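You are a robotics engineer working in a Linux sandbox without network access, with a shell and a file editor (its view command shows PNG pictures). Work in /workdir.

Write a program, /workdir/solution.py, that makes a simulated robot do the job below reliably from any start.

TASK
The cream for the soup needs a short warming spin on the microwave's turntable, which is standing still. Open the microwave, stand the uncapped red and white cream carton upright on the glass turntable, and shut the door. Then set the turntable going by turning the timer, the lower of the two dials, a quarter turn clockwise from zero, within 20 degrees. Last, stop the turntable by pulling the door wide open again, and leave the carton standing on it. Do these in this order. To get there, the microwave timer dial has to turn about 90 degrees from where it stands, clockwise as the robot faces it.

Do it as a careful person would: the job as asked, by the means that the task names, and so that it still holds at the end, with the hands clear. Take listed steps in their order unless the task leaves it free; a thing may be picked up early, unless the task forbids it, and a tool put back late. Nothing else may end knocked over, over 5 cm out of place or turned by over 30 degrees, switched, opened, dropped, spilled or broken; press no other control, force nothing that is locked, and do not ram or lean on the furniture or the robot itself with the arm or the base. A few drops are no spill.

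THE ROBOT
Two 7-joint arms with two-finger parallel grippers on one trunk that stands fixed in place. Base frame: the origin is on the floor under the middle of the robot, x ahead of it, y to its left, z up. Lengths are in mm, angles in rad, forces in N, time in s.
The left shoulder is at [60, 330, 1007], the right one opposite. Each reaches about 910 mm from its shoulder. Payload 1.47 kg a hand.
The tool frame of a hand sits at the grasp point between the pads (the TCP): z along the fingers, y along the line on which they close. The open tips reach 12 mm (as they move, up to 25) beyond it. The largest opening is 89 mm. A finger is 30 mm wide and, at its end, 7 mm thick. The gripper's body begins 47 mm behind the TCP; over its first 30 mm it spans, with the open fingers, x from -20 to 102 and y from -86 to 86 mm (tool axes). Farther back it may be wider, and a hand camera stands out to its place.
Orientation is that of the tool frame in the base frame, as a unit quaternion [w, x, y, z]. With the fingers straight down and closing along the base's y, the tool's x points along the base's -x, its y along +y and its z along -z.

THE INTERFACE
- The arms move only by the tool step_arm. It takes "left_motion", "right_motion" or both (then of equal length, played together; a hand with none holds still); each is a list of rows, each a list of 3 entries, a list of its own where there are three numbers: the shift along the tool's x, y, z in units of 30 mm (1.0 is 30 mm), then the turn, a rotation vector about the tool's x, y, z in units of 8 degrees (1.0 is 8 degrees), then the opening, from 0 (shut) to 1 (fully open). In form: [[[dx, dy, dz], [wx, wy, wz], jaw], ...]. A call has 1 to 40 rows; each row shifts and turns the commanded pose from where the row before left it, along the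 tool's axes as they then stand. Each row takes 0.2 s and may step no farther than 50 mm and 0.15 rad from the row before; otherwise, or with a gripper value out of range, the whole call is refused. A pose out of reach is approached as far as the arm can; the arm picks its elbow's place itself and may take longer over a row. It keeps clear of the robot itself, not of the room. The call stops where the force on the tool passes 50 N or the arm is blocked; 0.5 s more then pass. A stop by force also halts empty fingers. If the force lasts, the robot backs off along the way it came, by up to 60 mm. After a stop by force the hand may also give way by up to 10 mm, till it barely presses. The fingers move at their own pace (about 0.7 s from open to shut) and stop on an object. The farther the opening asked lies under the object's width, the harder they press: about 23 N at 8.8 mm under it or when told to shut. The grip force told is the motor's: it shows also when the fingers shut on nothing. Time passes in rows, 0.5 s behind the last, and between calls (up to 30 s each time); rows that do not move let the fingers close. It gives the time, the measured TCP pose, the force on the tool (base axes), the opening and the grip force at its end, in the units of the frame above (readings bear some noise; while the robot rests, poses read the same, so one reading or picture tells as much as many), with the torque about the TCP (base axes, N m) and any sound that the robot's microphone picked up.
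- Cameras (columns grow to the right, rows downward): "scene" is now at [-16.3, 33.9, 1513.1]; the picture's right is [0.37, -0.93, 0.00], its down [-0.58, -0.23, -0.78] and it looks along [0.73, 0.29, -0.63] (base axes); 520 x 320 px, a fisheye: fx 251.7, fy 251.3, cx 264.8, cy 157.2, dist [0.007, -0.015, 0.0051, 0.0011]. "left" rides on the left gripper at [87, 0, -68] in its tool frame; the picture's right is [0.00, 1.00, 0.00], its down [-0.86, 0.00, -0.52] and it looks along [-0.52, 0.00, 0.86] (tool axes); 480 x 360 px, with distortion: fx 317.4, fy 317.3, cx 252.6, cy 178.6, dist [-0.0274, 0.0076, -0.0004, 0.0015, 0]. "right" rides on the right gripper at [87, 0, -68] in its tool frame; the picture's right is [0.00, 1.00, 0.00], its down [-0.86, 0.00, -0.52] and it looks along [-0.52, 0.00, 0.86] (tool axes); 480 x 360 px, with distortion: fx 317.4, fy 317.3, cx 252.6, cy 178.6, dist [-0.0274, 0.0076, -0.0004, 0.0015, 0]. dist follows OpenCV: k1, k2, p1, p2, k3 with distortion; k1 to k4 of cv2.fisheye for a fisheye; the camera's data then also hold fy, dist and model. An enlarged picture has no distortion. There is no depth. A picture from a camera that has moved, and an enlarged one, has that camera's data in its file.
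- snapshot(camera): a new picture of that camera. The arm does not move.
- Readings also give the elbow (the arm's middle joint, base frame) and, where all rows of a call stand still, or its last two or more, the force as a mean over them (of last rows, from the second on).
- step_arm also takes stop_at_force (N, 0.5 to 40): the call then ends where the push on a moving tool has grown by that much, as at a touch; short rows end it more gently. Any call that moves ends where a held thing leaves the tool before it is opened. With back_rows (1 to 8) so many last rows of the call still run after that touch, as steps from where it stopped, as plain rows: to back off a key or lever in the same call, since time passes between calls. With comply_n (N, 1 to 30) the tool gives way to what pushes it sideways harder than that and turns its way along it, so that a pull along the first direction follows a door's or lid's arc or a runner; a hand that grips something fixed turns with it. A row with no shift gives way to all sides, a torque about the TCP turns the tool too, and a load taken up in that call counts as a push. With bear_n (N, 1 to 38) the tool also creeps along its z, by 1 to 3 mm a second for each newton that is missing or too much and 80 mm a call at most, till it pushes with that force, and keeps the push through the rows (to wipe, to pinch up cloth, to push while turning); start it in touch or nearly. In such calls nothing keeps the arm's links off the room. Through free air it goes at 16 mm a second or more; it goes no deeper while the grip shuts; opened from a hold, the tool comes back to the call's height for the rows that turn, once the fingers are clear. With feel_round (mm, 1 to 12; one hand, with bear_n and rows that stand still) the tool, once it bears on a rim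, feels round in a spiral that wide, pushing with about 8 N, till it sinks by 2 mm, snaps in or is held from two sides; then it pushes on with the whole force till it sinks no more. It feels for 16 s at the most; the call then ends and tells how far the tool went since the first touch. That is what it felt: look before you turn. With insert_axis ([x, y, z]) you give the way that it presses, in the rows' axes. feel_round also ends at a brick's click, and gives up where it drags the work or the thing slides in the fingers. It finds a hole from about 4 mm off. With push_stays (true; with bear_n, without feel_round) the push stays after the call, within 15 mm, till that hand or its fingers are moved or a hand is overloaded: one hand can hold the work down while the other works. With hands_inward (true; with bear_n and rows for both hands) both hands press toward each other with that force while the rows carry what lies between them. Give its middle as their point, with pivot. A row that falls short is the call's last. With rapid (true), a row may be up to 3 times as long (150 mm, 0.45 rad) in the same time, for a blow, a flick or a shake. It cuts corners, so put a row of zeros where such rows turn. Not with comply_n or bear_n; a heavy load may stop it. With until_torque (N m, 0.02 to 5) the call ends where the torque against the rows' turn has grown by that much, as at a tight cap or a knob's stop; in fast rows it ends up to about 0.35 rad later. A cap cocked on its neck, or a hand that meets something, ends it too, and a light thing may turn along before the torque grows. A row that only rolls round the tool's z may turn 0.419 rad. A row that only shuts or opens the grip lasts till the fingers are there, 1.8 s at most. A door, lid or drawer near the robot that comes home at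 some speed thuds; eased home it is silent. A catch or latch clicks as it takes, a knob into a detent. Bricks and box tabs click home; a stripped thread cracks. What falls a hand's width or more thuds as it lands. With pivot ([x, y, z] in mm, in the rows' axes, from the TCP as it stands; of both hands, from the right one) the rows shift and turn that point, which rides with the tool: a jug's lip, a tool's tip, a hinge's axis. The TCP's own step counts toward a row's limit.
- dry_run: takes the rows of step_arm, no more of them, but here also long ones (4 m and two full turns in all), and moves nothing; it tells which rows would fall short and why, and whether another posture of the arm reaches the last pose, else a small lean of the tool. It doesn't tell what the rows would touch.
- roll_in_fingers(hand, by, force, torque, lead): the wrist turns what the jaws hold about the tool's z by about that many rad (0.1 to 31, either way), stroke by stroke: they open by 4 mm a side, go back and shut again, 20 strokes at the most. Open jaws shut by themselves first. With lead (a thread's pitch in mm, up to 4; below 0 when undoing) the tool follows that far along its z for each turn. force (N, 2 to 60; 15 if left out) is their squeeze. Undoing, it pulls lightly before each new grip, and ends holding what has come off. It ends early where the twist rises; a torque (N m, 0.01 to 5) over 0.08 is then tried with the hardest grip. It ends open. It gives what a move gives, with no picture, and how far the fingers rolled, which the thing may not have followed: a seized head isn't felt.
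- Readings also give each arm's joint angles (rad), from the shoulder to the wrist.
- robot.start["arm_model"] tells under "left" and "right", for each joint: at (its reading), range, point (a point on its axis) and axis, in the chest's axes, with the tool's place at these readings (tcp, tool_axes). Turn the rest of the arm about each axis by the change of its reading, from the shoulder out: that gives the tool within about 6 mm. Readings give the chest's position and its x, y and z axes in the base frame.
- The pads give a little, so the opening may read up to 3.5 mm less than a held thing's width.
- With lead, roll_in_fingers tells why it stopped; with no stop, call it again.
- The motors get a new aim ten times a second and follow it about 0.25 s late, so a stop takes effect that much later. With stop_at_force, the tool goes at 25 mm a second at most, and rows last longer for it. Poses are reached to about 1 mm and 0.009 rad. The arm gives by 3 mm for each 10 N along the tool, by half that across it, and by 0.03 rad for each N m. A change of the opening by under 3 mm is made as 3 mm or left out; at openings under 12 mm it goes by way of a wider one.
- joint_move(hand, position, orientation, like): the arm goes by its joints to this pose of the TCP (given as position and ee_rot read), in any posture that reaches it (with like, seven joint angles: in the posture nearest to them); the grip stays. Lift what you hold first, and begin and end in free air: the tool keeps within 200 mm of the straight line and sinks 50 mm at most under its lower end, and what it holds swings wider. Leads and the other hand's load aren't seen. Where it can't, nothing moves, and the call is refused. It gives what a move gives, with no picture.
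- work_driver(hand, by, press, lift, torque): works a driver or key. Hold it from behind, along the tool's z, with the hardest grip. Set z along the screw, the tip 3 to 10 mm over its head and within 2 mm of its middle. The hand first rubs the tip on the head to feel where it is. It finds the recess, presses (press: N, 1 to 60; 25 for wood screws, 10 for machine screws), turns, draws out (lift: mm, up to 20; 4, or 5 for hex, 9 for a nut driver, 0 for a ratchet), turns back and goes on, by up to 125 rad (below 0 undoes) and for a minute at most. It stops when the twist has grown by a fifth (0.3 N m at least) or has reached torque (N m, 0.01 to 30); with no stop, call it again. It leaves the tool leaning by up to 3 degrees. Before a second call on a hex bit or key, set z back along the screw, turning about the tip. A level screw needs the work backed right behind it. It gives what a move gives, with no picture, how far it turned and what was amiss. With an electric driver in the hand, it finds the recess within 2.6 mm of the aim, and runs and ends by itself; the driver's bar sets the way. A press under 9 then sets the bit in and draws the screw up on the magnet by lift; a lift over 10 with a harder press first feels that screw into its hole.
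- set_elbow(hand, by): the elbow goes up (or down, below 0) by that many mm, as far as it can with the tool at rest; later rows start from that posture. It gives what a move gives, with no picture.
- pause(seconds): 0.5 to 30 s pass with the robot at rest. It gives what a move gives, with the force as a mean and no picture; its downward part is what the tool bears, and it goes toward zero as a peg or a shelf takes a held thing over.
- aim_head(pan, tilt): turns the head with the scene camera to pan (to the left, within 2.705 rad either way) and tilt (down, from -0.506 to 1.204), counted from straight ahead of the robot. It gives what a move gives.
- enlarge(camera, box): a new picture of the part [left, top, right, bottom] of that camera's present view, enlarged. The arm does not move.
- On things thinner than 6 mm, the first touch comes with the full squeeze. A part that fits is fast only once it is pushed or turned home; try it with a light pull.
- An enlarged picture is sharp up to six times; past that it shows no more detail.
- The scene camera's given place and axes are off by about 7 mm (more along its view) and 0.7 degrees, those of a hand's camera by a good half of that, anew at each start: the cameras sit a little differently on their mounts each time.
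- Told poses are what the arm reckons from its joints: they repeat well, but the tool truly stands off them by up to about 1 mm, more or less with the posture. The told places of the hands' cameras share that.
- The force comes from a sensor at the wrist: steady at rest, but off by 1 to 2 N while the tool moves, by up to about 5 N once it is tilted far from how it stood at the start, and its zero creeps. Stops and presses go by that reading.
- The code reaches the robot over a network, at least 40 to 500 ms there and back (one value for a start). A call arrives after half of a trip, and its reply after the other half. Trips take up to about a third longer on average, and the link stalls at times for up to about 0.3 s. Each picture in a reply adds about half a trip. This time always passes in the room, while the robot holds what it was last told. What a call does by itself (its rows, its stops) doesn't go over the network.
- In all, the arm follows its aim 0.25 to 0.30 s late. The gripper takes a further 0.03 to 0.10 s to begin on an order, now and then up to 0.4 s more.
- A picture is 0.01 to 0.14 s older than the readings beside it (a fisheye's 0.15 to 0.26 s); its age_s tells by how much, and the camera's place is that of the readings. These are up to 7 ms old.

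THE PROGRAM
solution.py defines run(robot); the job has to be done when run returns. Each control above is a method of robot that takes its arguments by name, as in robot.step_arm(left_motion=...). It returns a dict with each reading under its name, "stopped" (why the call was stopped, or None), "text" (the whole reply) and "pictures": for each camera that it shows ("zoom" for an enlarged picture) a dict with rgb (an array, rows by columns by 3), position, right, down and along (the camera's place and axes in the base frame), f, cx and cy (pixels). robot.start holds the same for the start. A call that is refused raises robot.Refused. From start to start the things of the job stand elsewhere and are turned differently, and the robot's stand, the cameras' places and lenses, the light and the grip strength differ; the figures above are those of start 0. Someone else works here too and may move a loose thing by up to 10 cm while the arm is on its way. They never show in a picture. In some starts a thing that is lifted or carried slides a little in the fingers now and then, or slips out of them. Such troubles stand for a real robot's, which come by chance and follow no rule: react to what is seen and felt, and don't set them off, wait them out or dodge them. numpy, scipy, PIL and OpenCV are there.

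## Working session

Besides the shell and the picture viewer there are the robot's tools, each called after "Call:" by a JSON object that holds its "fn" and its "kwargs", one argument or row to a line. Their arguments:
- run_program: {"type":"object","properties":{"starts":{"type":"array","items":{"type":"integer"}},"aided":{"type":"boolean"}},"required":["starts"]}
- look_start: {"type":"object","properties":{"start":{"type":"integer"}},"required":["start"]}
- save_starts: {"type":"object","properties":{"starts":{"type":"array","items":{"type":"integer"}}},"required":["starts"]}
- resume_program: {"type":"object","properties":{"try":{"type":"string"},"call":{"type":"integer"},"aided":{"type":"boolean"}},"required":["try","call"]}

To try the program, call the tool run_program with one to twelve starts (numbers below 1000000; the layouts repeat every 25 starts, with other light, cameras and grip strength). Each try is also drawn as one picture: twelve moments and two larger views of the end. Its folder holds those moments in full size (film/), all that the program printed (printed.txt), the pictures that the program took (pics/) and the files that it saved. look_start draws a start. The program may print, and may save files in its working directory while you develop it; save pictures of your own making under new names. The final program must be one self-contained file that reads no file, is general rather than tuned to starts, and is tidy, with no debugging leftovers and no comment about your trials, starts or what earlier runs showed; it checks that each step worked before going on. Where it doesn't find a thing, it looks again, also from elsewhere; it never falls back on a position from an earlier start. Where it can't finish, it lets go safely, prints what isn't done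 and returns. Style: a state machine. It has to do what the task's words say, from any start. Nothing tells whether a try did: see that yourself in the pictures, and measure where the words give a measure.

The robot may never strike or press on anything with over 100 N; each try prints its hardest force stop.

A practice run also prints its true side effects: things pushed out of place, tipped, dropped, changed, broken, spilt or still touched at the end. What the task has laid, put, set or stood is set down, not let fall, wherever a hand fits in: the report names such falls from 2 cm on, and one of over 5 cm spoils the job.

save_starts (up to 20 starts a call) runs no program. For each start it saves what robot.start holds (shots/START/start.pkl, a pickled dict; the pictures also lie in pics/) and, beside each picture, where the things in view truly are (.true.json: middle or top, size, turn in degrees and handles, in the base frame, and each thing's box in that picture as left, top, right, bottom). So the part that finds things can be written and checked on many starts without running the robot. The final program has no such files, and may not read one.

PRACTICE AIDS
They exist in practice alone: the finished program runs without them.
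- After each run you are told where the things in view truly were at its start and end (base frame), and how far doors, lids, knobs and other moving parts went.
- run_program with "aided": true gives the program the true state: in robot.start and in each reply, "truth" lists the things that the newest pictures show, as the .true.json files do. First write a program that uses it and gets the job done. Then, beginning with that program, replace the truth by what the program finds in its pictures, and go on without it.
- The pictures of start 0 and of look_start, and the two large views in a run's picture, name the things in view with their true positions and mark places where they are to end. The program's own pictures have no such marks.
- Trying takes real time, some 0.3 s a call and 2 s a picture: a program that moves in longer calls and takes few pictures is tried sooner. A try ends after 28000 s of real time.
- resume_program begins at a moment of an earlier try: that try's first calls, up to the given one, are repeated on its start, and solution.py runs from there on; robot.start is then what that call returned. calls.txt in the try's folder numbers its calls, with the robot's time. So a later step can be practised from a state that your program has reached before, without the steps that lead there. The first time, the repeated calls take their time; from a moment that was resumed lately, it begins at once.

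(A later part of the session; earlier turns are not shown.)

```bash
cd /workdir; cat dev/p1_geom.py dev/p2_plan.py
```

```text
"""Warm a carton of cream in the microwave: load it, start the timer, open the door again.

Lengths are in mm, angles in rad unless given through DEG. The "oven frame" has its origin on the
counter under the door's hinge, x into the oven, y to the left and z up.
"""
from collections import Counter
from contextlib import suppress
from dataclasses import dataclass, replace
from functools import partial

import cv2
import numpy as np
from scipy.ndimage import gaussian_filter1d, map_coordinates
from scipy.spatial.transform import Rotation

DEG = np.pi / 180
HANDS = ("left", "right")
UP = np.array([0.0, 0.0, 1.0])
FULL_GAP = 89.0
WORKTOP = 910.0     # the usual height of a worktop, where the search for the oven begins

# The microwave, in the oven frame.
BAR = np.array([-38.0, -317.0, 0.0])
TIMER = np.array([0.0, -401.0, 97.0])
PLATE = np.array([179.0, -180.0, 52.0])
CEILING = 240.0
OPENING = 92 * DEG  # how far the door is pulled open
RIDGE = 31.0        # how far the ridge of a dial stands out

# The carton: half its width, and the heights of its red top and of its spout.
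CARTON_HALF, CARTON_TOP, CARTON_SPOUT = 27.0, 121.0, 133.0


# ---------------------------------------------------------------- geometry

def turn(axis, angle):
    """Rotation matrices about a coordinate axis (0, 1 or 2) for an angle or an array of them."""
    angle = np.asarray(angle, float)
    i, j = (axis + 1) % 3, (axis + 2) % 3
    m = np.zeros(angle.shape + (3, 3))
    m[..., axis, axis] = 1
    m[..., i, i] = m[..., j, j] = np.cos(angle)
    m[..., j, i] = np.sin(angle)
    m[..., i, j] = -np.sin(angle)
    return m


def aim(yaw, pitch, roll=0.0):
    """Tool axes for fingers that head along yaw and dip by pitch; the camera is on top at roll 0."""
    level = np.array([[0.0, 0, 1], [0, -1, 0], [1, 0, 0]])
    return turn(2, yaw) @ turn(1, pitch) @ level @ turn(2, roll)


def vec(x, y, z):
    return np.stack(np.broadcast_arrays(x, y, z), -1).astype(float)


def unit(v):
    return v / np.maximum(np.linalg.norm(v, axis=-1, keepdims=True), 1e-9)


def heading(yaw):
    return vec(np.cos(yaw), np.sin(yaw), 0)


def rotate(m, v):
    return np.einsum("...ij,...j->...i", m, v)


def from_rotvec(v):
    return Rotation.from_rotvec(v).as_matrix()


def to_rotvec(m):
    return Rotation.from_matrix(m).as_rotvec()


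def wrap(angle, period=2 * np.pi):
    return (angle + period / 2) % period - period / 2


@dataclass
class Place:
    """Where an upright thing stands: its origin and its turn about the vertical."""
    at: np.ndarray
    yaw: float

    @property
    def axes(self):
        return turn(2, self.yaw)

    def outer(self, points):
        return np.asarray(points) @ self.axes.T + self.at

    def inner(self, points):
        return (np.asarray(points) - self.at) @ self.axes

    def seen_from(self, frame):
        return Place(frame.inner(self.at), self.yaw - frame.yaw)

    def placed_in(self, frame):
        return Place(frame.outer(self.at), self.yaw + frame.yaw)


# ---------------------------------------------------------------- the arms

# Balls that cover the right arm when all joints read zero: link, place from the shoulder, radius.
LINK_BALLS = np.array([
    [0, 0, 0, -220, 52], [0, 0, 0, -140, 52], [1, 0, 0, -70, 50], [1, 0, 0, 0, 50],
    [2, 0, 72, 0, 52], [2, 0, 72, 100, 52], [2, 0, 0, 105, 48],
    [3, 0, 0, 165, 46], [3, 20, 10, 228, 46], [3, 52, 22, 293, 47], [3, 52, -30, 293, 47],
    [4, 52, -65, 293, 45], [4, -25, -60, 372, 48], [4, -25, 0, 372, 47], [4, -25, 0, 430, 44],
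    [5, -25, 0, 488, 43], [5, -25, -28, 545, 37], [5, -25, -55, 590, 30], [5, -25, -44, 635, 38],
    [6, -25, 24, 635, 40], [6, -63, 10, 635, 41], [6, -101, 0, 630, 43], [6, -101, 0, 675, 41],
    [6, -101, 0, 718, 41]], float)
# Balls that cover the hand, in the tool frame: place, radius, share of the gap by which y grows.
HAND_BALLS = np.array([
    [0, 0, -120, 43, 0], [0, 16, -82, 35, 0], [0, -16, -82, 35, 0], [94, 0, -84, 20, 0],
    [58, 0, -112, 14, 0], [0, 36, -62, 22, 0.31], [0, -36, -62, 22, -0.31],
    [0, 13, -26, 17, 0.5], [0, -13, -26, 17, -0.5], [0, 3, 7, 16, 0.5], [0, -3, 7, 16, -0.5]], float)
N_LINK, N_FINGER = len(LINK_BALLS), 4
BALL_RADIUS = np.r_[LINK_BALLS[:, 4], HAND_BALLS[:, 3]].astype(np.float32)
BALL_LINK = np.r_[LINK_BALLS[:, 0], np.full(len(HAND_BALLS), 7)].astype(int)
# The room that each ball should have around it: the links need more than the hand.
BALL_ROOM = np.r_[np.where(LINK_BALLS[:, 0] == 6, 18, 28), np.full(len(HAND_BALLS), 10)].astype(np.float32)
SELF_PAIRS = np.array([(a, b) for a in range(N_LINK) for b in range(a, len(BALL_LINK))
                       if BALL_LINK[b] - BALL_LINK[a] >= 2 and a < 19 and b > 12
                       and not (a > 8 and b < 16) and not (a > 16 and b < N_LINK + 3)]).T


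class Arm:
    """Kinematics of one arm, for many postures at a time."""

    def __init__(self, start, hand):
        model = start["arm_model"][hand]
        self.hand = hand
        self.low, self.high = np.array(model["range"]).T
        chest = np.array(start["chest position"])
        left, _, right = np.linalg.svd(np.array(model["tool_axes"]).T)
        self._define(np.array(model["point"]) + chest, np.array(model["axis"]),
                     np.array(model["tcp"]) + chest, left @ right)
        rot, shift = self._links(-np.array([model["at"]]))
        self._define(rotate(rot[0, :7], self.point) + shift[0, :7], rotate(rot[0, :7], self.axis),
                     rot[0, 7] @ self.tcp + shift[0, 7], rot[0, 7] @ self.tool_axes)
        self.shoulder = self.point[0]
        self.link_balls = self.shoulder + LINK_BALLS[:, 1:4] * [1, 1 if hand == "right" else -1, 1]

    def _define(self, point, axis, tcp, tool_axes):
        self.point, self.tcp, self.tool_axes = point, tcp, tool_axes
        self.axis = axis / np.linalg.norm(axis, axis=1, keepdims=True)
        self.skew = np.cross(np.eye(3), self.axis[:, None])

    def _links(self, q):
        joint = (np.eye(3) + np.sin(q)[..., None, None] * self.skew
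                 + (1 - np.cos(q))[..., None, None] * (self.skew @ self.skew))
        rot, shift = np.empty((len(q), 8, 3, 3)), np.zeros((len(q), 8, 3))
        rot[:, 0] = np.eye(3)
        for i in range(7):
            rot[:, i + 1] = rot[:, i] @ joint[:, i]
            shift[:, i + 1] = shift[:, i] + (rot[:, i] - rot[:, i + 1]) @ self.point[i]
        return rot, shift

    def tool(self, q):
        rot, shift = self._links(np.atleast_2d(q))
        return rot[:, 7] @ self.tcp + shift[:, 7], rot[:, 7] @ self.tool_axes

    def balls(self, q, gap):
        rot, shift = self._links(np.atleast_2d(q))
        link = BALL_LINK[:N_LINK]
        hand = HAND_BALLS[:, :3] + np.outer(HAND_BALLS[:, 4], [0, gap, 0])
        hand = hand @ self.tool_axes.T + self.tcp
        return np.concatenate([rotate(rot[:, link], self.link_balls) + shift[:, link],
                               hand @ rot[:, 7].transpose(0, 2, 1) + shift[:, 7, None]], 1)

    def solve(self, q, position, axes, rounds, inset=None):
        """Least joint motion towards the poses: the postures, their miss and their margin of deftness."""
        for done in range(rounds + 1):
            rot, shift = self._links(q)
            tcp, now = rot[:, 7] @ self.tcp + shift[:, 7], rot[:, 7] @ self.tool_axes
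            error = np.c_[(position - tcp) / 300, 0.5 * np.cross(now, axes, axis=1).sum(2)]
            axis = rotate(rot[:, :7], self.axis)
            lever = tcp[:, None] - rotate(rot[:, :7], self.point) - shift[:, :7]
            jacobian = np.concatenate([np.cross(axis, lever) / 300, axis], 2)
            square = jacobian.transpose(0, 2, 1) @ jacobian + 3e-4 * np.eye(6)
            if done == rounds:
                miss = np.abs(error).max(1) + np.abs(now - axes).max((1, 2))
                return q, miss, (np.sqrt(np.linalg.eigvalsh(square)[:, 0]) - 0.05) / 0.1
            step = (jacobian @ np.linalg.solve(square, error[..., None]))[..., 0]
            q = q + step / np.maximum(1, np.abs(step).max(1, keepdims=True) / 0.6)
            if inset is not None:
                q = np.clip(q, self.low + inset, self.high - inset)


# ---------------------------------------------------------------- the room

def boxes(*spans):
    """Boxes (x from, x to, y from, y to, z from, z to) as middles and half sizes."""
    spans = np.array(spans, np.float32).reshape(-1, 3, 2)
    return spans.mean(2), (spans[..., 1] - spans[..., 0]) / 2


TRUNK = boxes((-175, 175, -480, 480, 0, 742), (-145, -72, -36, 36, 0, 1450), (-170, 25, -85, 85, 1420, 1600))
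UNSEEN_ROOM = boxes((260, 2000, -2000, 2000, 0, 1200), (-2000, 2000, -2000, -620, 0, 1200),
                    (-2000, 2000, 620, 2000, 0, 1200))
FLOORS = boxes((-242, 420, -505, 2000, -910, 0), (30, 360, -455, 0, 0, 41), (45, 315, -315, -45, 0, 56))
KITCHEN = boxes(
    (30, 360, -27, 0, 0, 268), (30, 360, -455, -333, 0, 268), (30, 360, -455, 0, CEILING, 268),
    (330, 900, -2000, 2000, 0, 2000), (0, 30, -455, -343, 0, 268),      # oven, wall and panel
    (-2000, 900, -1500, -950, -910, 2000))                              # side wall
CLUTTER = boxes((-170, 330, 305, 2000, 0, 36), (210, 330, 0, 2000, 0, 330))
DIALS = boxes((-33, 0, -424, -378, 74, 120), (-33, 0, -424, -378, 171, 217))
DOOR = boxes((0, 30, -343, 0, 18, 266))
HANDLE = boxes((-45, -31, -324, -310, 60, 222), (-38, 0, -323, -311, 71, 83), (-38, 0, -323, -311, 199, 211))
CARTON = boxes((-29, 29, -29, 29, 0, CARTON_TOP), (-13, 13, -13, 13, 0, CARTON_SPOUT))
CARTON_BALLS = np.array([(x, y, z) for x in (-16, 16) for y in (-16, 16) for z in (16, 48, 82, 118)], float)
CARTON_BALL_RADIUS = 15.0


def distance(points, solid):
    """Distance of points (n, m, 3) from the nearest of some boxes; below zero inside."""
    nearest = np.full(points.shape[:2], np.inf, np.float32)
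    x, y, z = np.ascontiguousarray(points.transpose(2, 0, 1), np.float32)
    for middle, half in zip(*solid):
        dx, dy, dz = (np.abs(c - m) - h for c, m, h in zip((x, y, z), middle, half))
        outside = np.sqrt(np.maximum(dx, 0) ** 2 + np.maximum(dy, 0) ** 2 + np.maximum(dz, 0) ** 2)
        nearest = np.minimum(nearest, outside + np.minimum(np.maximum(np.maximum(dx, dy), dz), 0))
    return nearest


@dataclass
class Room:
    """What an arm has to keep clear of. The carton's place is in the oven frame."""
    oven: Place = None
    door: float = 0.0
    carton: Place = None
    other: np.ndarray = None

    def margins(self, arm, q, gap, door=None, carton=None, touches=None, carries=False):
        """Room to spare for each posture, by kind: 1 is enough and 0 is contact.

        touches names what the fingers may touch; carton is (places, yaws) where it has been moved.
        """
        balls = arm.balls(q, gap)
        first, second = SELF_PAIRS
        apart = np.linalg.norm((balls[:, first] - balls[:, second]).astype(np.float32), axis=2)
        found = {"joints": np.minimum(q - arm.low, arm.high - q).min(1) / 0.3,
                 "itself": (apart - BALL_RADIUS[first] - BALL_RADIUS[second]).min(1) / 14,
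                 "trunk": (distance(balls[:, 4:], TRUNK) - BALL_RADIUS[4:]).min(1) / 30}
        if self.other is not None:
            apart = (balls ** 2).sum(2)[..., None] + (self.other ** 2).sum(1) - 2 * balls @ self.other.T
            found["other arm"] = ((np.sqrt(np.abs(apart)) - BALL_RADIUS).min(2) - BALL_RADIUS).min(1) / 35

        def spare(name, points, solid):
            room = (distance(points, solid) - BALL_RADIUS) / BALL_ROOM
            found[name] = room[:, 4:-N_FINGER if name == touches else None].min(1)

        if self.oven is None:
            spare("room", balls, UNSEEN_ROOM)
            return found
        balls = self.oven.inner(balls)
        to_door = turn(2, -(self.door if door is None else door))
        spare("floors", balls, FLOORS)
        spare("kitchen", balls, KITCHEN)
        spare("clutter", balls, CLUTTER)
        spare("dials", balls, DIALS)
        spare("door", balls @ to_door, DOOR)
        spare("handle", balls @ to_door, HANDLE)
        if carton is None and self.carton is not None:
            carton = self.carton.at[None], self.carton.yaw
        if carton is not None:
            at, axes = carton[0][:, None], turn(2, carton[1])
            spare("carton", (balls - at) @ axes, CARTON)
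            if carries:
                load = CARTON_BALLS @ np.swapaxes(axes, -1, -2) + at
                room = [distance(load, KITCHEN), distance(load, DIALS),
                        distance(load @ to_door, DOOR), distance(load @ to_door, HANDLE)]
                found["load"] = (np.min(room, (0, 2)) - CARTON_BALL_RADIUS) / 18
        return found

    def margin(self, *args, **kwargs):
        return np.min(np.broadcast_arrays(*self.margins(*args, **kwargs).values()), 0)


# ---------------------------------------------------------------- paths and their planning

@dataclass
class Leg:
    """A stretch of a tool path in the oven frame, for n variants: (n, steps, 3) and (n, steps, 3, 3)."""
    position: np.ndarray
    axes: np.ndarray
    gap: float
    touches: str = None
    door: np.ndarray = None
    carton: tuple = None
    carries: bool = False

    def poses(self, oven):
        """The first variant's poses in the base frame."""
        return list(zip(oven.outer(self.position[0]), oven.axes @ self.axes[0]))


def between(start, end, steps):
    """Values from start to end, both included, along a new second axis."""
    start, end = np.broadcast_arrays(start, end)
    return np.linspace(start, end, steps + 1, axis=1)


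def square_to(yaw, faces):
    """The yaw nearest to the given one that meets a face of the carton squarely (any, if faces is None)."""
    return yaw if faces is None else yaw + wrap(faces - yaw, np.pi / 2)


def slide(start, end, yaw, pitch, steps, gap, end_yaw=None, **details):
    """A straight leg, along which the tool may turn about the vertical."""
    yaws = between(yaw, yaw if end_yaw is None else end_yaw, steps)
    return Leg(between(start, end, steps), aim(yaws, pitch[:, None]), gap, **details)


def haul(start, end, yaw, end_yaw, pitch, steps, height):
    """A straight leg with the carton upright in the fingers, gripped at a height over its foot."""
    leg = slide(start, end, yaw, pitch, steps, 2 * CARTON_HALF, end_yaw, touches="carton", carries=True)
    leg.carton = leg.position - np.reshape(height, (-1, 1, 1)) * UP, between(yaw, end_yaw, steps)
    return leg


class Path:
    """A family of tool paths. A choice of values between low and high picks one variant."""
    low = high = None
    GAP = FULL_GAP      # the opening of the fingers on their way in and out

    def legs(self, choice):
        raise NotImplementedError

    def cost(self, choice):
        """How much each variant is disliked, apart from its margins."""
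        return np.zeros(len(choice))

    def settle(self, choice):
        """Replace values that legs() would round by the rounded ones."""


class ViewPath(Path):
    """Show a target to the hand's camera, from two places."""
    # bearing of the camera, its dip, its distance, camera below, change of the bearing
    low = np.array([-25 * DEG, 15 * DEG, 340, -1, -1])
    high = np.array([25 * DEG, 42 * DEG, 430, 1, 1])
    CAMERA, LEAN = np.array([87, 0, -68]), 31.3 * DEG

    def __init__(self, target):
        self.target = np.array(target)

    def legs(self, choice):
        bearing, dip, away, below, side = choice.T[..., None]
        bearing = bearing + np.sign(side) * np.linspace(-14, 14, 4) * DEG
        axes = aim(bearing, dip + np.sign(below) * self.LEAN, np.pi * (below > 0))
        camera = self.target - away[..., None] * aim(bearing, dip)[..., 2]
        return {"pass": Leg(camera - axes @ self.CAMERA, axes, FULL_GAP)}

    def cost(self, choice):
        return 0.5 * np.abs(choice[:, 0]) + 0.5 * (choice[:, 1] - 15 * DEG) + (choice[:, 2] - 340) / 600


class DoorPath(Path):
    """Take the bar handle, swing the door while the bar swivels between the pads, let go."""
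    GAP, BACK = 44.0, 65.0
    # pitch, camera below, height of the grip, swivel when shut, its bulge half way, swivel when open
    low = np.array([0, -1, 122, -55 * DEG, -35 * DEG, -55 * DEG])
    high = np.array([75 * DEG, 1, 165, 60 * DEG, 35 * DEG, 100 * DEG])

    def __init__(self, start, end):
        self.angles = np.linspace(start, end, 13)

    def legs(self, choice):
        pitch, below, height, shut, bulge, wide = choice.T[..., None]
        part, roll = self.angles / OPENING, np.pi * (below > 0)
        yaw = shut + (wide - shut) * part + 4 * bulge * part * (1 - part) - self.angles
        axes = aim(yaw, pitch, roll)
        position = rotate(turn(2, -self.angles), BAR) + height[..., None] * UP - 2 * axes[..., 2]
        clear = position - self.BACK * heading(yaw)

        def straight(start, end, step):
            return Leg(between(start[:, step], end[:, step], 2), axes[:, [step] * 3], self.GAP, "handle",
                       self.angles[[step] * 3])

        return {"reach": straight(clear, position, 0), "swing": Leg(position, axes, 12, "handle", self.angles),
                "leave": straight(position, clear, -1)}

    def cost(self, choice):
        return 0.15 * (np.abs(choice[:, 5] - choice[:, 3]) + 2 * np.abs(choice[:, 4]) + np.abs(choice[:, 3]))


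class ShiftPath(Path):
    """Carry the carton low over the counter to a spot, and leave it there turned as wanted."""
    HEIGHT, LIFT, LANE = CARTON_TOP - 24, 16.0, -160.0
    # yaw at the grip, pitch, turn on the way, share of that turn before and after the lane
    low = np.array([-180 * DEG, 25 * DEG, -150 * DEG, 0, 0])
    high = np.array([180 * DEG, 110 * DEG, 150 * DEG, 0.3, 0.3])

    def __init__(self, carton, spot):
        self.carton, self.spot = carton, spot

    def yaws(self, choice):
        start = square_to(choice[:, 0], self.carton.yaw)
        return start, square_to(start + choice[:, 2], self.spot.yaw)

    def settle(self, choice):
        start, end = self.yaws(choice)
        choice[:, 0], choice[:, 2] = start, end - start

    def legs(self, choice):
        first, last = self.yaws(choice)
        pitch, ones = choice[:, 1], np.ones((len(choice), 1))
        start, end = (ones * [at[0], at[1], self.HEIGHT] for at in (self.carton.at, self.spot.at))
        back = [110 * UP * np.sin(pitch)[:, None] - 95 * heading(yaw) * np.cos(pitch)[:, None]
                + 30 * UP * np.cos(pitch)[:, None] for yaw in (first, last)]
        lane = np.linspace(min(start[0, 1], max(70, start[0, 1] - 90)), (start[0, 1] + 3 * end[0, 1]) / 4, 3)
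        bends = [at + self.LIFT * UP for at in (start, *(ones * [self.LANE, y, self.HEIGHT] for y in lane), end)]
        yaws = [first, *(first + (last - first) * np.linspace(choice[:, 3], 1 - choice[:, 4], 3)), last]
        legs = {"reach": slide(start + back[0], start, first, pitch, 3, FULL_GAP, touches="carton")}
        for i in range(4):
            legs[f"carry {i}"] = haul(bends[i], bends[i + 1], yaws[i], yaws[i + 1], pitch, 4, self.HEIGHT)
        parked = between(end - self.HEIGHT * UP, end - self.HEIGHT * UP, 3), between(last, last, 3)
        legs["leave"] = slide(end, end + back[1], last, pitch, 3, FULL_GAP, touches="carton", carton=parked)
        return legs

    def cost(self, choice):
        first, last = self.yaws(choice)
        return 0.08 * np.abs(last - first) + 0.2 * np.abs(choice[:, 1] - 60 * DEG)


class LoadPath(Path):
    """Take the carton from its side with a level hand and stand it on the turntable."""
    HEIGHT, LIFT = 54.0, 16.0
    INNER_GAP, SLIM_GAP = 78.0, 20.0    # the openings for letting go in the oven and for leaving it
    # yaw at the grip, pitch, the place and yaw before the oven, y and yaw in its mouth, x and yaw inside
    low = np.array([-100 * DEG, -2 * DEG, -170, -290, -60 * DEG, -235, -40 * DEG, PLATE[0] - 30, -30 * DEG])
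    high = np.array([130 * DEG, 2 * DEG, -50, -130, 90 * DEG, -125, 65 * DEG, PLATE[0], 35 * DEG])

    def __init__(self, carton):
        """A carton without a yaw is one that will be turned to suit the plan."""
        self.carton = carton

    def grip_yaw(self, choice):
        return square_to(choice[:, 0], self.carton.yaw)

    def settle(self, choice):
        choice[:, 0] = self.grip_yaw(choice)

    def legs(self, choice):
        _, pitch, front_x, front_y, front_yaw, mouth_y, mouth_yaw, inside_x, inside_yaw = choice.T
        yaw, low = self.grip_yaw(choice), self.HEIGHT + self.LIFT
        high = CEILING - 11 - (94 * np.cos(pitch) + 84 * np.sin(pitch) + 20)
        start = np.ones((len(choice), 1)) * [*self.carton.at[:2], self.HEIGHT]
        near = start - 62 * heading(yaw) + 10 * UP
        front, sill, mouth = vec(front_x, front_y, low), vec(-26, mouth_y, low), vec(-22, mouth_y, high)
        inside, down = vec(inside_x, PLATE[1], high), vec(inside_x, PLATE[1], PLATE[2] + self.HEIGHT)
        stands = [(between(at, at, 3) - self.HEIGHT * UP, between(turned, turned, 3))
                  for at, turned in ((start, yaw), (down, inside_yaw))]
        clear = down - 62 * heading(inside_yaw)
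        out = vec(-40, mouth_y, down[:, 2])
        return {"descend": slide(near - 40 * heading(yaw) + 95 * UP, near, yaw, pitch, 3, FULL_GAP,
                                 carton=stands[0]),
                "reach": slide(near, start, yaw, pitch, 3, FULL_GAP, touches="carton", carton=stands[0]),
                "carry 0": haul(start + self.LIFT * UP, front, yaw, front_yaw, pitch, 6, self.HEIGHT),
                "carry 1": haul(front, sill, front_yaw, mouth_yaw, pitch, 4, self.HEIGHT),
                "rise": haul(sill, mouth, mouth_yaw, mouth_yaw, pitch, 1, self.HEIGHT),
                "enter": haul(mouth, inside, mouth_yaw, inside_yaw, pitch, 6, self.HEIGHT),
                "leave": slide(down, clear, inside_yaw, pitch, 3, self.INNER_GAP, touches="carton", carton=stands[1]),
                "exit": slide(clear, out, inside_yaw, pitch, 3, self.SLIM_GAP, mouth_yaw, carton=stands[1])}

    def cost(self, choice):
        turned = np.abs(np.diff([self.grip_yaw(choice), choice[:, 4], choice[:, 6], choice[:, 8]], axis=0))
        return 0.08 * turned.sum(0) + (PLATE[0] - choice[:, 7]) / 200 + 2 * np.abs(choice[:, 1])


class DialPath(Path):
    """Take the timer by its round body and turn it clockwise about its own axis."""
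    GAP, BACK = 66.0, 60.0
    # roll about the dial's axis at the grip, tilt of the tool about the line on which the fingers close
    low = np.array([-180 * DEG, -50 * DEG])
    high = np.array([180 * DEG, 50 * DEG])

    def __init__(self, by):
        self.by = by

    def legs(self, choice):
        roll, tilt = choice.T[..., None]
        axes = turn(0, roll + np.linspace(0, self.by, 9)) @ aim(0.0, tilt)
        centre = TIMER - vec(7 + 13 * np.cos(tilt) + 15 * np.abs(np.sin(tilt)), 0, 0)
        position = centre - 8 * axes[..., 2]
        clear = position - [self.BACK, 0, 0]
        return {"reach": Leg(between(clear[:, 0], position[:, 0], 2), axes[:, [0] * 3], self.GAP, "dials"),
                "turn": Leg(position, axes, 42, "dials"),
                "leave": Leg(between(position[:, -1], clear[:, -1], 2), axes[:, [-1] * 3], self.GAP, "dials")}

    def cost(self, choice):
        return 0.5 * np.abs(choice[:, 1])


@dataclass
class Plan:
    """A variant of a path for one arm, with the postures at its two ends."""
    arm: Arm
    path: Path
    choice: np.ndarray
    first: np.ndarray
    last: np.ndarray
    margin: float
    score: float

    @property
    def hand(self):
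        return self.arm.hand

    def legs(self):
        return self.path.legs(self.choice[None])


def follow(arm, room, legs, q, floor):
    """Least margin of each variant along its legs, and the last posture; those under floor drop out."""
    least, q, alive = np.full(len(q), 1.4), q.copy(), np.arange(len(q))
    for leg in legs.values():
        for step in range(leg.position.shape[1]):
            if not len(alive):
                return least, q
            moved, miss, deft = arm.solve(q[alive], room.oven.outer(leg.position[alive, step]),
                                          room.oven.axes @ leg.axes[alive, step], 3)
            carton = leg.carton and (leg.carton[0][alive, step], leg.carton[1][alive, step])
            margin = room.margin(arm, moved, leg.gap, None if leg.door is None else leg.door[step],
                                 carton, leg.touches, leg.carries)
            margin = np.minimum(margin, np.where(miss < 0.01, deft, -9))
            least[alive], q[alive] = np.minimum(least[alive], margin), moved
            alive = alive[least[alive] > floor]
    return least, q


def search(arm, room, path, near, rng, effort=1, around=None):
    """Sample variants and postures, then refine the best. Returns a Plan, or None."""
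    span, count = path.high - path.low, 3000 * effort
    choice = rng.uniform(path.low, path.high, (count, len(span)))
    q = rng.uniform(arm.low + 0.3, arm.high - 0.3, (count, 7))
    q[:count // 6] = near + rng.normal(0, 0.4, (count // 6, 7))
    if around is not None:
        choice, q = np.array([around.choice] * 2), np.array([around.first, around.last])
    best = None
    for spread in (0, 0.15, 0.1, 0.06, 0.03):
        if spread:
            parent = rng.integers(len(choice), size=500 * effort)
            noise = rng.normal(0, spread, (len(parent), len(span))) * (rng.random((len(parent), len(span))) < 0.6)
            choice = np.r_[choice, np.clip(choice[parent] + noise * span, path.low, path.high)]
            q = np.r_[q, q[parent] + rng.normal(0, 2.5 * spread, (len(parent), 7))]
        path.settle(choice)
        legs = path.legs(choice)
        start = next(iter(legs.values()))
        q, miss, _ = arm.solve(q, room.oven.outer(start.position[:, 0]), room.oven.axes @ start.axes[:, 0],
                               6 if spread else 16, inset=0.15)
        choice, q = choice[miss < 0.01], q[miss < 0.01]
        if not len(q):
            return best
        floor = -2.5 if best is None else min(best.margin - 0.5, 0.5)
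        margin, last = follow(arm, room, path.legs(choice), q, floor)
        score = np.where(margin > floor, np.minimum(margin, 0.7 + 0.3 * margin), -20 + margin)
        score -= 0.5 * path.cost(choice) + 0.012 * np.abs(q - near).sum(1)
        order = np.argsort(-score)[:40 if spread > 0.1 or not spread else 12]
        top = order[0]
        if margin[top] <= floor:
            return best
        best = Plan(arm, path, choice[top], q[top], last[top], margin[top], score[top])
        order = order[margin[order] > floor]
        choice, q = choice[order], q[order]
    return best


def freedom(arm, room, gap, caution, q):
    """The margins of postures on the way between two paths, as shares of those wanted: (n, kinds)."""
    found = {**room.margins(arm, q, gap), "deftness": arm.solve(q, *arm.tool(q), 0)[2]}
    own = {"joints": 0.6, "deftness": 0.6, "itself": 0.6, "trunk": 1.0, "other arm": 1.0}
    return np.stack([found[kind] / (caution * own[kind] if kind in own else 1.8) for kind in found], 1)


def route(arm, free, start, goal, rng):
    """Postures that lead from start to goal by straight and free joint moves; none if there is no way."""
    ends = np.array([start, goal])
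    at_ends = free(ends)

    def clear(a, b):
        q = np.linspace(a, b, int(np.abs(b - a).max() / 0.04) + 2)
        away = np.abs(q[:, None] - ends).max(2, keepdims=True)
        return (free(q) >= np.minimum(1, (at_ends - 0.12 + 2 * away).min(1))).all()

    def grow(tree, target):
        nodes, parents = tree
        index = int(np.argmin(np.linalg.norm(np.array(nodes) - target, axis=1)))
        while True:
            way = target - nodes[index]
            last = np.abs(way).max() <= 0.4
            new = target if last else nodes[index] + way * 0.4 / np.abs(way).max()
            if not clear(nodes[index], new):
                return index, False
            nodes.append(new)
            parents.append(index)
            index = len(nodes) - 1
            if last:
                return index, True

    def branch(tree, index):
        return [tree[0][index]] + (branch(tree, tree[1][index]) if index else [])

    if clear(start, goal):
        return [start, goal]
    trees, ways = (([start], [0]), ([goal], [0])), []
    for attempt in range(1500):
        side = attempt % 2
        middle = start + (goal - start) * rng.random()
        sample = np.clip(middle + rng.normal(0, rng.choice([0.4, 0.8, 1.6]), 7), arm.low + 0.15, arm.high - 0.15)
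        here, _ = grow(trees[side], sample)
        there, met = grow(trees[1 - side], trees[side][0][here])
        if met:
            way = branch(trees[side], here)[::-1] + branch(trees[1 - side], there)[1:]
            way, short = way[::-1] if side else way, [start]
            while len(way) > 1:
                far = next((i for i in range(len(way) - 1, 1, -1) if clear(way[0], way[i])), 1)
                short.append(way[far])
                way = way[far:]
            ways.append(short)
            trees = ([start], [0]), ([goal], [0])
        if len(ways) == 3 or ways and attempt > 300:
            break
    return min(ways, key=lambda w: np.abs(np.diff(w, axis=0)).max(1).sum() + 0.5 * len(w), default=[])
```

```bash
cd /workdir; cat dev/p4_rig.py; cat dev/logger.py dev/faults.py dev/rp.py dev/ed.py; cat runs/015_start12/debug.txt | cut -c1-220 | tail -120
```

```text
# ---------------------------------------------------------------- the robot

class Trouble(Exception):
    """A step did not work out."""


class Astray(Trouble):
    """The robot did not move as it was told, though nothing stopped it."""


class Rig:
    """The robot's controls, with its latest readings and the pose that each hand was last told."""

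    def __init__(self, robot):
        self.robot, self.now = robot, robot.start
        self.arms = {hand: Arm(robot.start, hand) for hand in HANDS}
        self.told = {hand: self.pose(hand) for hand in HANDS}
        self.jaw = {hand: min(1.0, self.gap(hand) / FULL_GAP) for hand in HANDS}

    def pose(self, hand):
        w, x, y, z = self.now[hand + "_ee_rot"]
        return np.array(self.now[hand + "_position"]), Rotation.from_quat([x, y, z, w]).as_matrix()

    def joints(self, hand):
        return np.array(self.now[hand + "_joint angles"])

    def gap(self, hand):
        return self.now[hand + "_finger_gap"]

    def balls(self, hand):
        return self.arms[hand].balls(self.joints(hand), self.gap(hand))[0]

    def stands_at(self, hand, q):
        """Whether the tool has the pose of a posture, in that posture or one close to it."""
        (position,), _ = self.arms[hand].tool(q)
        return np.linalg.norm(self.pose(hand)[0] - position) < 6 and np.abs(self.joints(hand) - q).max() < 0.6

    def call(self, control, **arguments):
        try:
            reply = getattr(self.robot, control)(**arguments)
        except self.robot.Refused as refusal:
            raise Astray(f"{control} was refused: {refusal}") from refusal
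        if "left_position" in reply:
            self.now = reply
        return reply

    def rows(self, hand, poses, stride, swing):
        """Rows from the told pose through the given ones, at most stride mm and swing rad each."""
        (position, axes), rows = self.told[hand], []
        for to_position, to_axes in poses:
            shift, spin = to_position - position, to_rotvec(axes.T @ to_axes)
            count = int(np.ceil(max(np.linalg.norm(shift) / stride, np.linalg.norm(spin) / swing) - 1e-3))
            for _ in range(count):
                rows.append([(axes.T @ shift / count / 30).tolist(), (spin / count / (8 * DEG)).tolist(),
                             self.jaw[hand]])
                position, axes = position + shift / count, axes @ from_rotvec(spin / count)
        return rows

    def reaches(self, hand, poses):
        rows = self.rows(hand, poses, 500, 1.5)[:40]
        return f"{hand} hand would fall short" not in self.call("dry_run", **{hand + "_motion": rows})

    def move(self, hand, poses, stride=30.0, swing=0.11, gap=None, touch=None, slack=8.0):
        """Go through the poses. With touch (N), stop at that force and tell whether it came."""
        if gap is not None:
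            self.jaw[hand] = min(1.0, gap / FULL_GAP)
        rows = self.rows(hand, poses, stride, swing)
        options = {} if touch is None else {"stop_at_force": touch}
        for first in range(0, len(rows), 40):
            stopped = self.call("step_arm", **{hand + "_motion": rows[first:first + 40]}, **options)["stopped"]
            if stopped:
                self.told[hand] = self.pose(hand)
                if touch is not None and "as much as was asked" in stopped:
                    return True
                raise Trouble(stopped)
        if poses:
            self.told[hand] = poses[-1]
        (position, axes), (told_position, told_axes) = self.pose(hand), self.told[hand]
        if (np.linalg.norm(position - told_position) > slack
                or np.linalg.norm(to_rotvec(axes.T @ told_axes)) > 0.01 * slack):
            self.told[hand] = position, axes
            raise Astray(f"the {hand} hand fell short of its pose")
        return False

    def creep(self, hand, poses):
        """Go slowly through poses where the hand should touch nothing."""
        if self.move(hand, poses, stride=15, swing=0.08, touch=12):
            raise Trouble(f"the {hand} hand met something on its way")

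    def shift(self, hand, by, **options):
        position, axes = self.told[hand]
        return self.move(hand, [(position + by, axes)], **options)

    def grip(self, hand, gap):
        """Drive the fingers to a gap."""
        self.jaw[hand] = min(1.0, gap / FULL_GAP)
        self.call("step_arm", **{hand + "_motion": [[[0, 0, 0], [0, 0, 0], self.jaw[hand]]]})

    def holds(self, hand, width):
        return self.jaw[hand] == 0 and abs(self.gap(hand) - width) < 6

    def glide(self, hand, start, goal, free):
        """Lead the tool along a straight joint move, and put the elbow right wherever it would stray."""
        arm, q, poses = self.arms[hand], self.joints(hand)[None], []
        positions, axes = arm.tool(np.linspace(start, goal, 41))
        shifts = np.linalg.norm(np.diff(positions, axis=0), axis=1)
        spins = np.linalg.norm(to_rotvec(axes[:-1].transpose(0, 2, 1) @ axes[1:]), axis=1)
        count = int(max(40 * shifts.max() / 46, 40 * spins.max() / 0.14, np.abs(goal - start).max() / 0.2)) + 1
        line = np.linspace(start, goal, count + 1)
        for before, wanted, least in zip(line, line[1:], np.minimum(0.6, free(line[1:]) - 0.25)):
            (position,), (axes,) = pose = arm.tool(wanted)
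            q = arm.solve(q, *pose, 3)[0]
            if np.abs(q - wanted).max() > 0.5 or (free(q) < least).any():
                self.move(hand, poses, stride=48, swing=0.145, slack=15)
                self.take_posture(hand, before)
                q, poses = arm.solve(self.joints(hand)[None], *pose, 3)[0], []
            poses.append((position, axes))
        self.move(hand, poses, stride=48, swing=0.145, slack=15)

    def take_posture(self, hand, q):
        """Swing the elbow to a posture while the tool stays at its told pose."""
        position, axes = self.told[hand]
        x, y, z, w = Rotation.from_matrix(axes).as_quat().tolist()
        reply = self.call("joint_move", hand=hand, position=position.tolist(), orientation=[w, x, y, z],
                          like=q.tolist())
        if reply["stopped"]:
            self.told[hand] = self.pose(hand)
            raise Trouble(reply["stopped"])
        if np.abs(self.joints(hand) - q).max() > 0.2:
            raise Astray(f"the {hand} arm took another posture")

    def aim_head(self, pan, tilt):
        self.call("aim_head", pan=float(pan), tilt=float(np.clip(tilt, -0.5, 1.2)))

    def snapshot(self, camera):
        return self.call("snapshot", camera=camera)["pictures"][camera]

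    def enlarge(self, camera, box):
        return self.call("enlarge", camera=camera, box=[int(side) for side in box])["pictures"]["zoom"]

import pickle, builtins, traceback, functools
LOG={'log':[],'pics':[]}; _dbg=[]; _J={}
np.set_printoptions(precision=2,suppress=True,linewidth=200)
def dbg(*a): _dbg.append('%6.1f '%_J['job'].rig.now['clock']+' '.join(map(str,a)))
def print(*a): dbg('PRINT',*a); builtins.print(*a)
_call=Rig.call
def _logged(self,control,**kw):
    prev=self.now
    try: r=_call(self,control,**kw)
    except Trouble as e:
        dbg('   REFUSED',str(e)[:200]); LOG['log'].append((control+' REFUSED',kw,{k:v for k,v in self.now.items() if k!='pictures'})); raise
    if control in('snapshot','enlarge'):
        p=dict(next(iter(r['pictures'].values()))); p.update(cam=kw['camera'],tag=LOG.get('state','')+(' zoom' if control=='enlarge' else ''),state={k:v for k,v in self.now.items() if k not in('pictures','truth')},truth=r.get('truth'),box=kw.get('box')); LOG['pics'].append(p)
    elif 'left_position' in r:
        LOG['log'].append((control,kw,{k:v for k,v in r.items() if k!='pictures'}))
        h=kw.get('hand') or ('left' if 'left_motion' in kw else 'right')
        if control=='joint_move':
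            e=np.abs(np.array(r[h+'_joint angles'])-kw['like']).max()
            if e>.15: dbg('   JOINT ERR %.2f'%e,h,np.array(prev[h+'_joint angles']),np.array(kw['like']),np.array(r[h+'_joint angles']))
        if control=='step_arm' and (r['stopped'] or 'heard' in r['text'] or np.linalg.norm(r[h+'_ft_force'])>10): dbg('   step',h,(r['stopped'] or '')[:60],r[h+'_position'],r[h+'_ft_force'],r[h+'_finger_gap'],r['text'].partition('heard')[2][:40])
    return r
Rig.call=_logged
def _show(x):
    if isinstance(x,Place): return '(%s %s)'%(np.round(x.at,1),None if x.yaw is None else round(x.yaw/DEG,1))
    if isinstance(x,Plan): return '%s %s m%.2f %s'%(type(x.path).__name__,x.hand,x.margin,np.round(np.where(np.abs(x.path.high)<4,x.choice/DEG,x.choice)))
    if isinstance(x,(list,tuple)): return '['+', '.join(map(_show,x))+']'
    if isinstance(x,float): return '%.2f'%x
    return str(x)
def _wrap(owner,name,state=False,extra=None):
    f=owner[name] if isinstance(owner,dict) else getattr(owner,name)
    @functools.wraps(f)
    def g(*a,**k):
        if state: LOG['state']=name; dbg('==',name)
        r=f(*a,**k)
        if not state: dbg('   ',name,'#%d'%(len(LOG['pics'])-1),extra(r,*a) if extra else _show(r))
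        return r
    if isinstance(owner,dict): owner[name]=g
    else: setattr(owner,name,g)
for n in 'find_oven check measure_oven shift_carton open_door load_carton shut_door set_timer finish let_go give_up'.split(): _wrap(Job,n,True)
_wrap(Job,'plan'); _wrap(Eyes,'learn',extra=lambda r,s,v,*a:'%s %s %s %s %s'%(r,v.camera,'fingers' if len(a)>1 else '',_show(s.oven),np.r_[v.error[:3],v.error[3:]/DEG]))
_wrap(Eyes,'carton_at'); _wrap(globals(),'standing_cartons'); _wrap(globals(),'carton_sag'); _wrap(globals(),'ridge_angle',extra=lambda r,*a:'%.0f %.1f'%(r[0]/DEG,r[1]))
_wrap(globals(),'door_scores',extra=lambda r,*a:'%d %.2f'%(r.argmax(),r.max())); _wrap(globals(),'route',extra=lambda r,*a:'%s %s'%(a[0].hand,r and len(r)))
_glide=Rig.glide
def glide(self,hand,start,goal,free):
    try: _glide(self,hand,start,goal,free)
    except Trouble as e: dbg('   GLIDE',e,self.joints(hand),goal); raise
Rig.glide=glide
def run(robot):
    LOG['start']={k:v for k,v in robot.start.items() if k!='pictures'}
    try:
        _J['job']=job=Job(robot); job.run()
    except Exception:
        _dbg.append(traceback.format_exc()); builtins.print('CRASH',_dbg[-1][-300:])
    finally:
        e=_J['job'].eyes; LOG['errors']=e.errors; LOG['oven_est']=e.oven and (e.oven.at,e.oven.yaw)
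        for p in LOG['pics']: p['png']=cv2.imencode('.png',p.pop('rgb'))[1]
        pickle.dump(LOG,open('log.pkl','wb')); open('debug.txt','w').write('\n'.join(_dbg)+'\n')

_n=Counter()
def _nth(k): _n[k]+=1; return _n[k]
_coc=Eyes.carton_on_counter
def coc(self,view):
    c=_coc(self,view); j=_J['job']
    if c and LOG['state']=='check':
        if j.spot is None and j.measured is False: dbg('FAULT offset'); c=Place(c.at+[-30,-70,0],c.yaw+.3)
        elif j.door>WIDE and _nth('off2')==1: dbg('FAULT offset2'); c=Place(c.at+[20,55,0],c.yaw)
    return c
Eyes.carton_on_counter=coc
_sd=Job.swing_door
def sd(self,poses,stride):
    k=(LOG['state'],self.timed,len(poses)>2)
    if k==('open_door',False,True) and _nth(k)==1: _sd(self,poses[:4],stride); raise Trouble('FAULT open')
    if k==('shut_door',False,True) and _nth(k)==1: _sd(self,poses[:9],stride); raise Trouble('FAULT shut')
    if k==('open_door',True,True) and _nth(k)==1: raise Trouble('FAULT ajar')
    _sd(self,poses,stride)
Job.swing_door=sd
_ch=Job.check_hold
def ch(self,grip,most):
    s=_ch(self,grip,most)
    if LOG['state']=='load_carton' and _nth('hold') in (3,7): raise Trouble('FAULT hold %d'%_n['hold'])
    return s
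Job.check_hold=ch
_cot=Eyes.carton_on_turntable
def cot(self,view):
    c=_cot(self,view)
    if c and view.camera=='scene' and not _J['job'].timed: dbg('FAULT blind'); return None
    return c
Eyes.carton_on_turntable=cot
_ta=Eyes.timer_angle
def ta(self,camera):
    a=_ta(self,camera)
    if _nth('timer') in (2,3): dbg('FAULT timer'); return None
    return a
Eyes.timer_angle=ta
import sys,glob,pickle,json,re; sys.path.insert(0,'/workdir/dev')
import numpy as np
from cam import load
from mont import mont
exec(''.join(open('/workdir/dev/%s.py'%n).read() for n in('p1_geom','p2_plan','p4_rig','p3_eyes')))
np.set_printoptions(precision=2,suppress=True,linewidth=200)
def pose(st,h):
    w,x,y,z=st[h+'_ee_rot']; return np.array(st[h+'_position']),Rotation.from_quat([x,y,z,w]).as_matrix()
class FakeRobot: pass
def setup(d):
    L=load(d); r=FakeRobot(); r.start=dict(L['start']); r.start['pictures']={c:{k:np.array(v) if isinstance(v,list) else v for k,v in json.load(open(f'{d}/pics/000_{c}.json')).items()} for c in('scene','left','right')}
    rig=Rig(r); eyes=Eyes(rig)
    def view(i):
        p=L['pics'][i]; rig.now=p['state']; j=i
        while L['pics'][j].get('box') is not None: j-=1
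        return View(p,p['cam'],camera_axes(L['pics'][j]),eyes.errors[p['cam']],np.concatenate([rig.balls(h) for h in HANDS]))
    return L,rig,eyes,view
def draw(v,sets,k=1):
    im=cv2.resize(np.ascontiguousarray(v.picture['rgb']),None,fx=k,fy=k,interpolation=cv2.INTER_CUBIC)
    for uv,col in sets:
        for u in uv:
            if np.isfinite(u).all() and np.abs(u).max()<3000: cv2.circle(im,(int((u[0]*k+(k-1)/2)*16),int((u[1]*k+(k-1)/2)*16)),20,col,-1,cv2.LINE_AA,4)
    return im
def edit(p,*pairs):
    p='/workdir/dev/'+p; s=open(p).read()
    for a,b in pairs:
        assert s.count(a)==1,(p,a,s.count(a)); s=s.replace(a,b)
    open(p,'w').write(s)
def span(p,a,b,new):
    p='/workdir/dev/'+p; s=open(p).read(); i=s.index(a); j=s.index(b,i); open(p,'w').write(s[:i]+new+s[j:])
 166.1     standing_cartons #34 [[([ 229.1 -453.   905.8] 79.8), 0.51], [([ 227.9 -450.6  908.3] 171.0), 0.28], [([ 870.3 -249.8  909.5] -12.6), 0.17]]
 166.1     standing_cartons #35 [[([ 224.5 -449.4  909.3] 78.9), 0.88]]
 166.1     carton_at #35 ([-174.3 -367.2    0. ] 124.0)
 180.7 == check
 180.7     route #35 left 3
 199.0     door_scores #37 93 0.77
 200.4     standing_cartons #39 [[([ 583.7 -646.5  960.9] 135.0), 0.00]]
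 200.4     carton_at #39 None
 200.4     standing_cartons #39 [[([ 227.9 -451.2  908.1] 79.8), 0.53], [([ 226.7 -448.5  910.9] 170.7), 0.28], [([ 873.  -250.7  908.5] -11.4), 0.17]]
 200.4     standing_cartons #40 [[([ 224.  -448.7  910.3] 78.9), 0.87]]
 200.4     carton_at #40 ([-175.1 -367.     0. ] 124.0)
 200.4 FAULT offset2
 200.4 == load_carton
 200.4     plan #40 None
 200.4 == shift_carton
 200.4     plan #40 LoadPath right m0.91 [ -53.    2. -126. -191.  -19. -203.  -12.  163.    5.]
 200.4     plan #40 ShiftPath left m1.09 [-56.  52.   3.  11.   4.]
 200.4     route #40 left 2
 227.4     standing_cartons #41 [[([ 225.8 -450.2  908.9] 80.1), 0.90]]
 227.4     carton_at #41 ([-172.8 -366.8    0. ] 125.2)
 227.4 PRINT Trouble in shift_carton: the carton stands 58 mm and 1 degrees from where it was
 227.4 == let_go
 230.9 == check
 230.9     route #41 left []
 230.9     route #41 left []
 230.9     route #41 left []
 230.9     route #41 left []
 230.9     route #41 left []
 230.9     route #41 left []
 230.9     route #41 left []
 230.9     route #41 left []
 230.9 PRINT Trouble in check: the left arm found no free way
 230.9 == let_go
 230.9 == check
 230.9     route #41 left []
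 230.9     route #41 left []
 230.9     route #41 left []
 230.9     route #41 left []
 230.9     route #41 left []
 230.9     route #41 left []
 230.9     route #41 left []
 230.9     route #41 left []
 230.9 PRINT Trouble in check: the left arm found no free way
 230.9 == let_go
 230.9 == check
 230.9     route #41 left []
 230.9     route #41 left []
 230.9     route #41 left []
 230.9     route #41 left []
 230.9     route #41 left []
 230.9     route #41 left []
 230.9     route #41 left []
 230.9     route #41 left []
 230.9 PRINT Trouble in check: the left arm found no free way
 230.9 == let_go
 230.9 == check
 230.9     route #41 left []
 230.9     route #41 left []
 230.9     route #41 left []
 230.9     route #41 left []
 230.9     route #41 left []
 230.9     route #41 left []
 230.9     route #41 left []
 230.9     route #41 left []
 230.9 PRINT Trouble in check: the left arm found no free way
 230.9 == let_go
 230.9 == check
 230.9     route #41 left []
 230.9     route #41 left []
 230.9     route #41 left []
 230.9     route #41 left []
 230.9     route #41 left []
 230.9     route #41 left []
 230.9     route #41 left []
 230.9     route #41 left []
 230.9 PRINT Trouble in check: the left arm found no free way
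 230.9 == let_go
 230.9 == check
 230.9     route #41 left []
 230.9     route #41 left []
 230.9     route #41 left []
 230.9     route #41 left []
 230.9     route #41 left []
 230.9     route #41 left []
 230.9     route #41 left []
 230.9     route #41 left []
 230.9 PRINT Trouble in check: the left arm found no free way
 230.9 == let_go
 230.9 == check
 230.9     route #41 left []
 230.9     route #41 left []
 230.9     route #41 left []
 230.9     route #41 left []
 230.9     route #41 left []
 230.9     route #41 left []
 230.9     route #41 left []
 230.9     route #41 left []
 230.9 PRINT Trouble in check: the left arm found no free way
 230.9 == let_go
 230.9 == check
 230.9     route #41 left []
 230.9     route #41 left []
 230.9     route #41 left []
 230.9     route #41 left []
 230.9     route #41 left []
 230.9     route #41 left []
 230.9     route #41 left []
 230.9     route #41 left []
 230.9 PRINT Trouble in check: the left arm found no free way
 230.9 == give_up
 230.9     route #41 left []
 230.9     route #41 left []
 230.9     route #41 left []
 230.9     route #41 left []
 230.9     route #41 left []
 230.9     route #41 left []
 230.9     route #41 left []
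 230.9     route #41 left []
 230.9 PRINT Trouble in rest: the left arm found no free way
 230.9 PRINT Not done: stand the carton on the turntable; shut the door and set the timer; pull the door wide open again.
```

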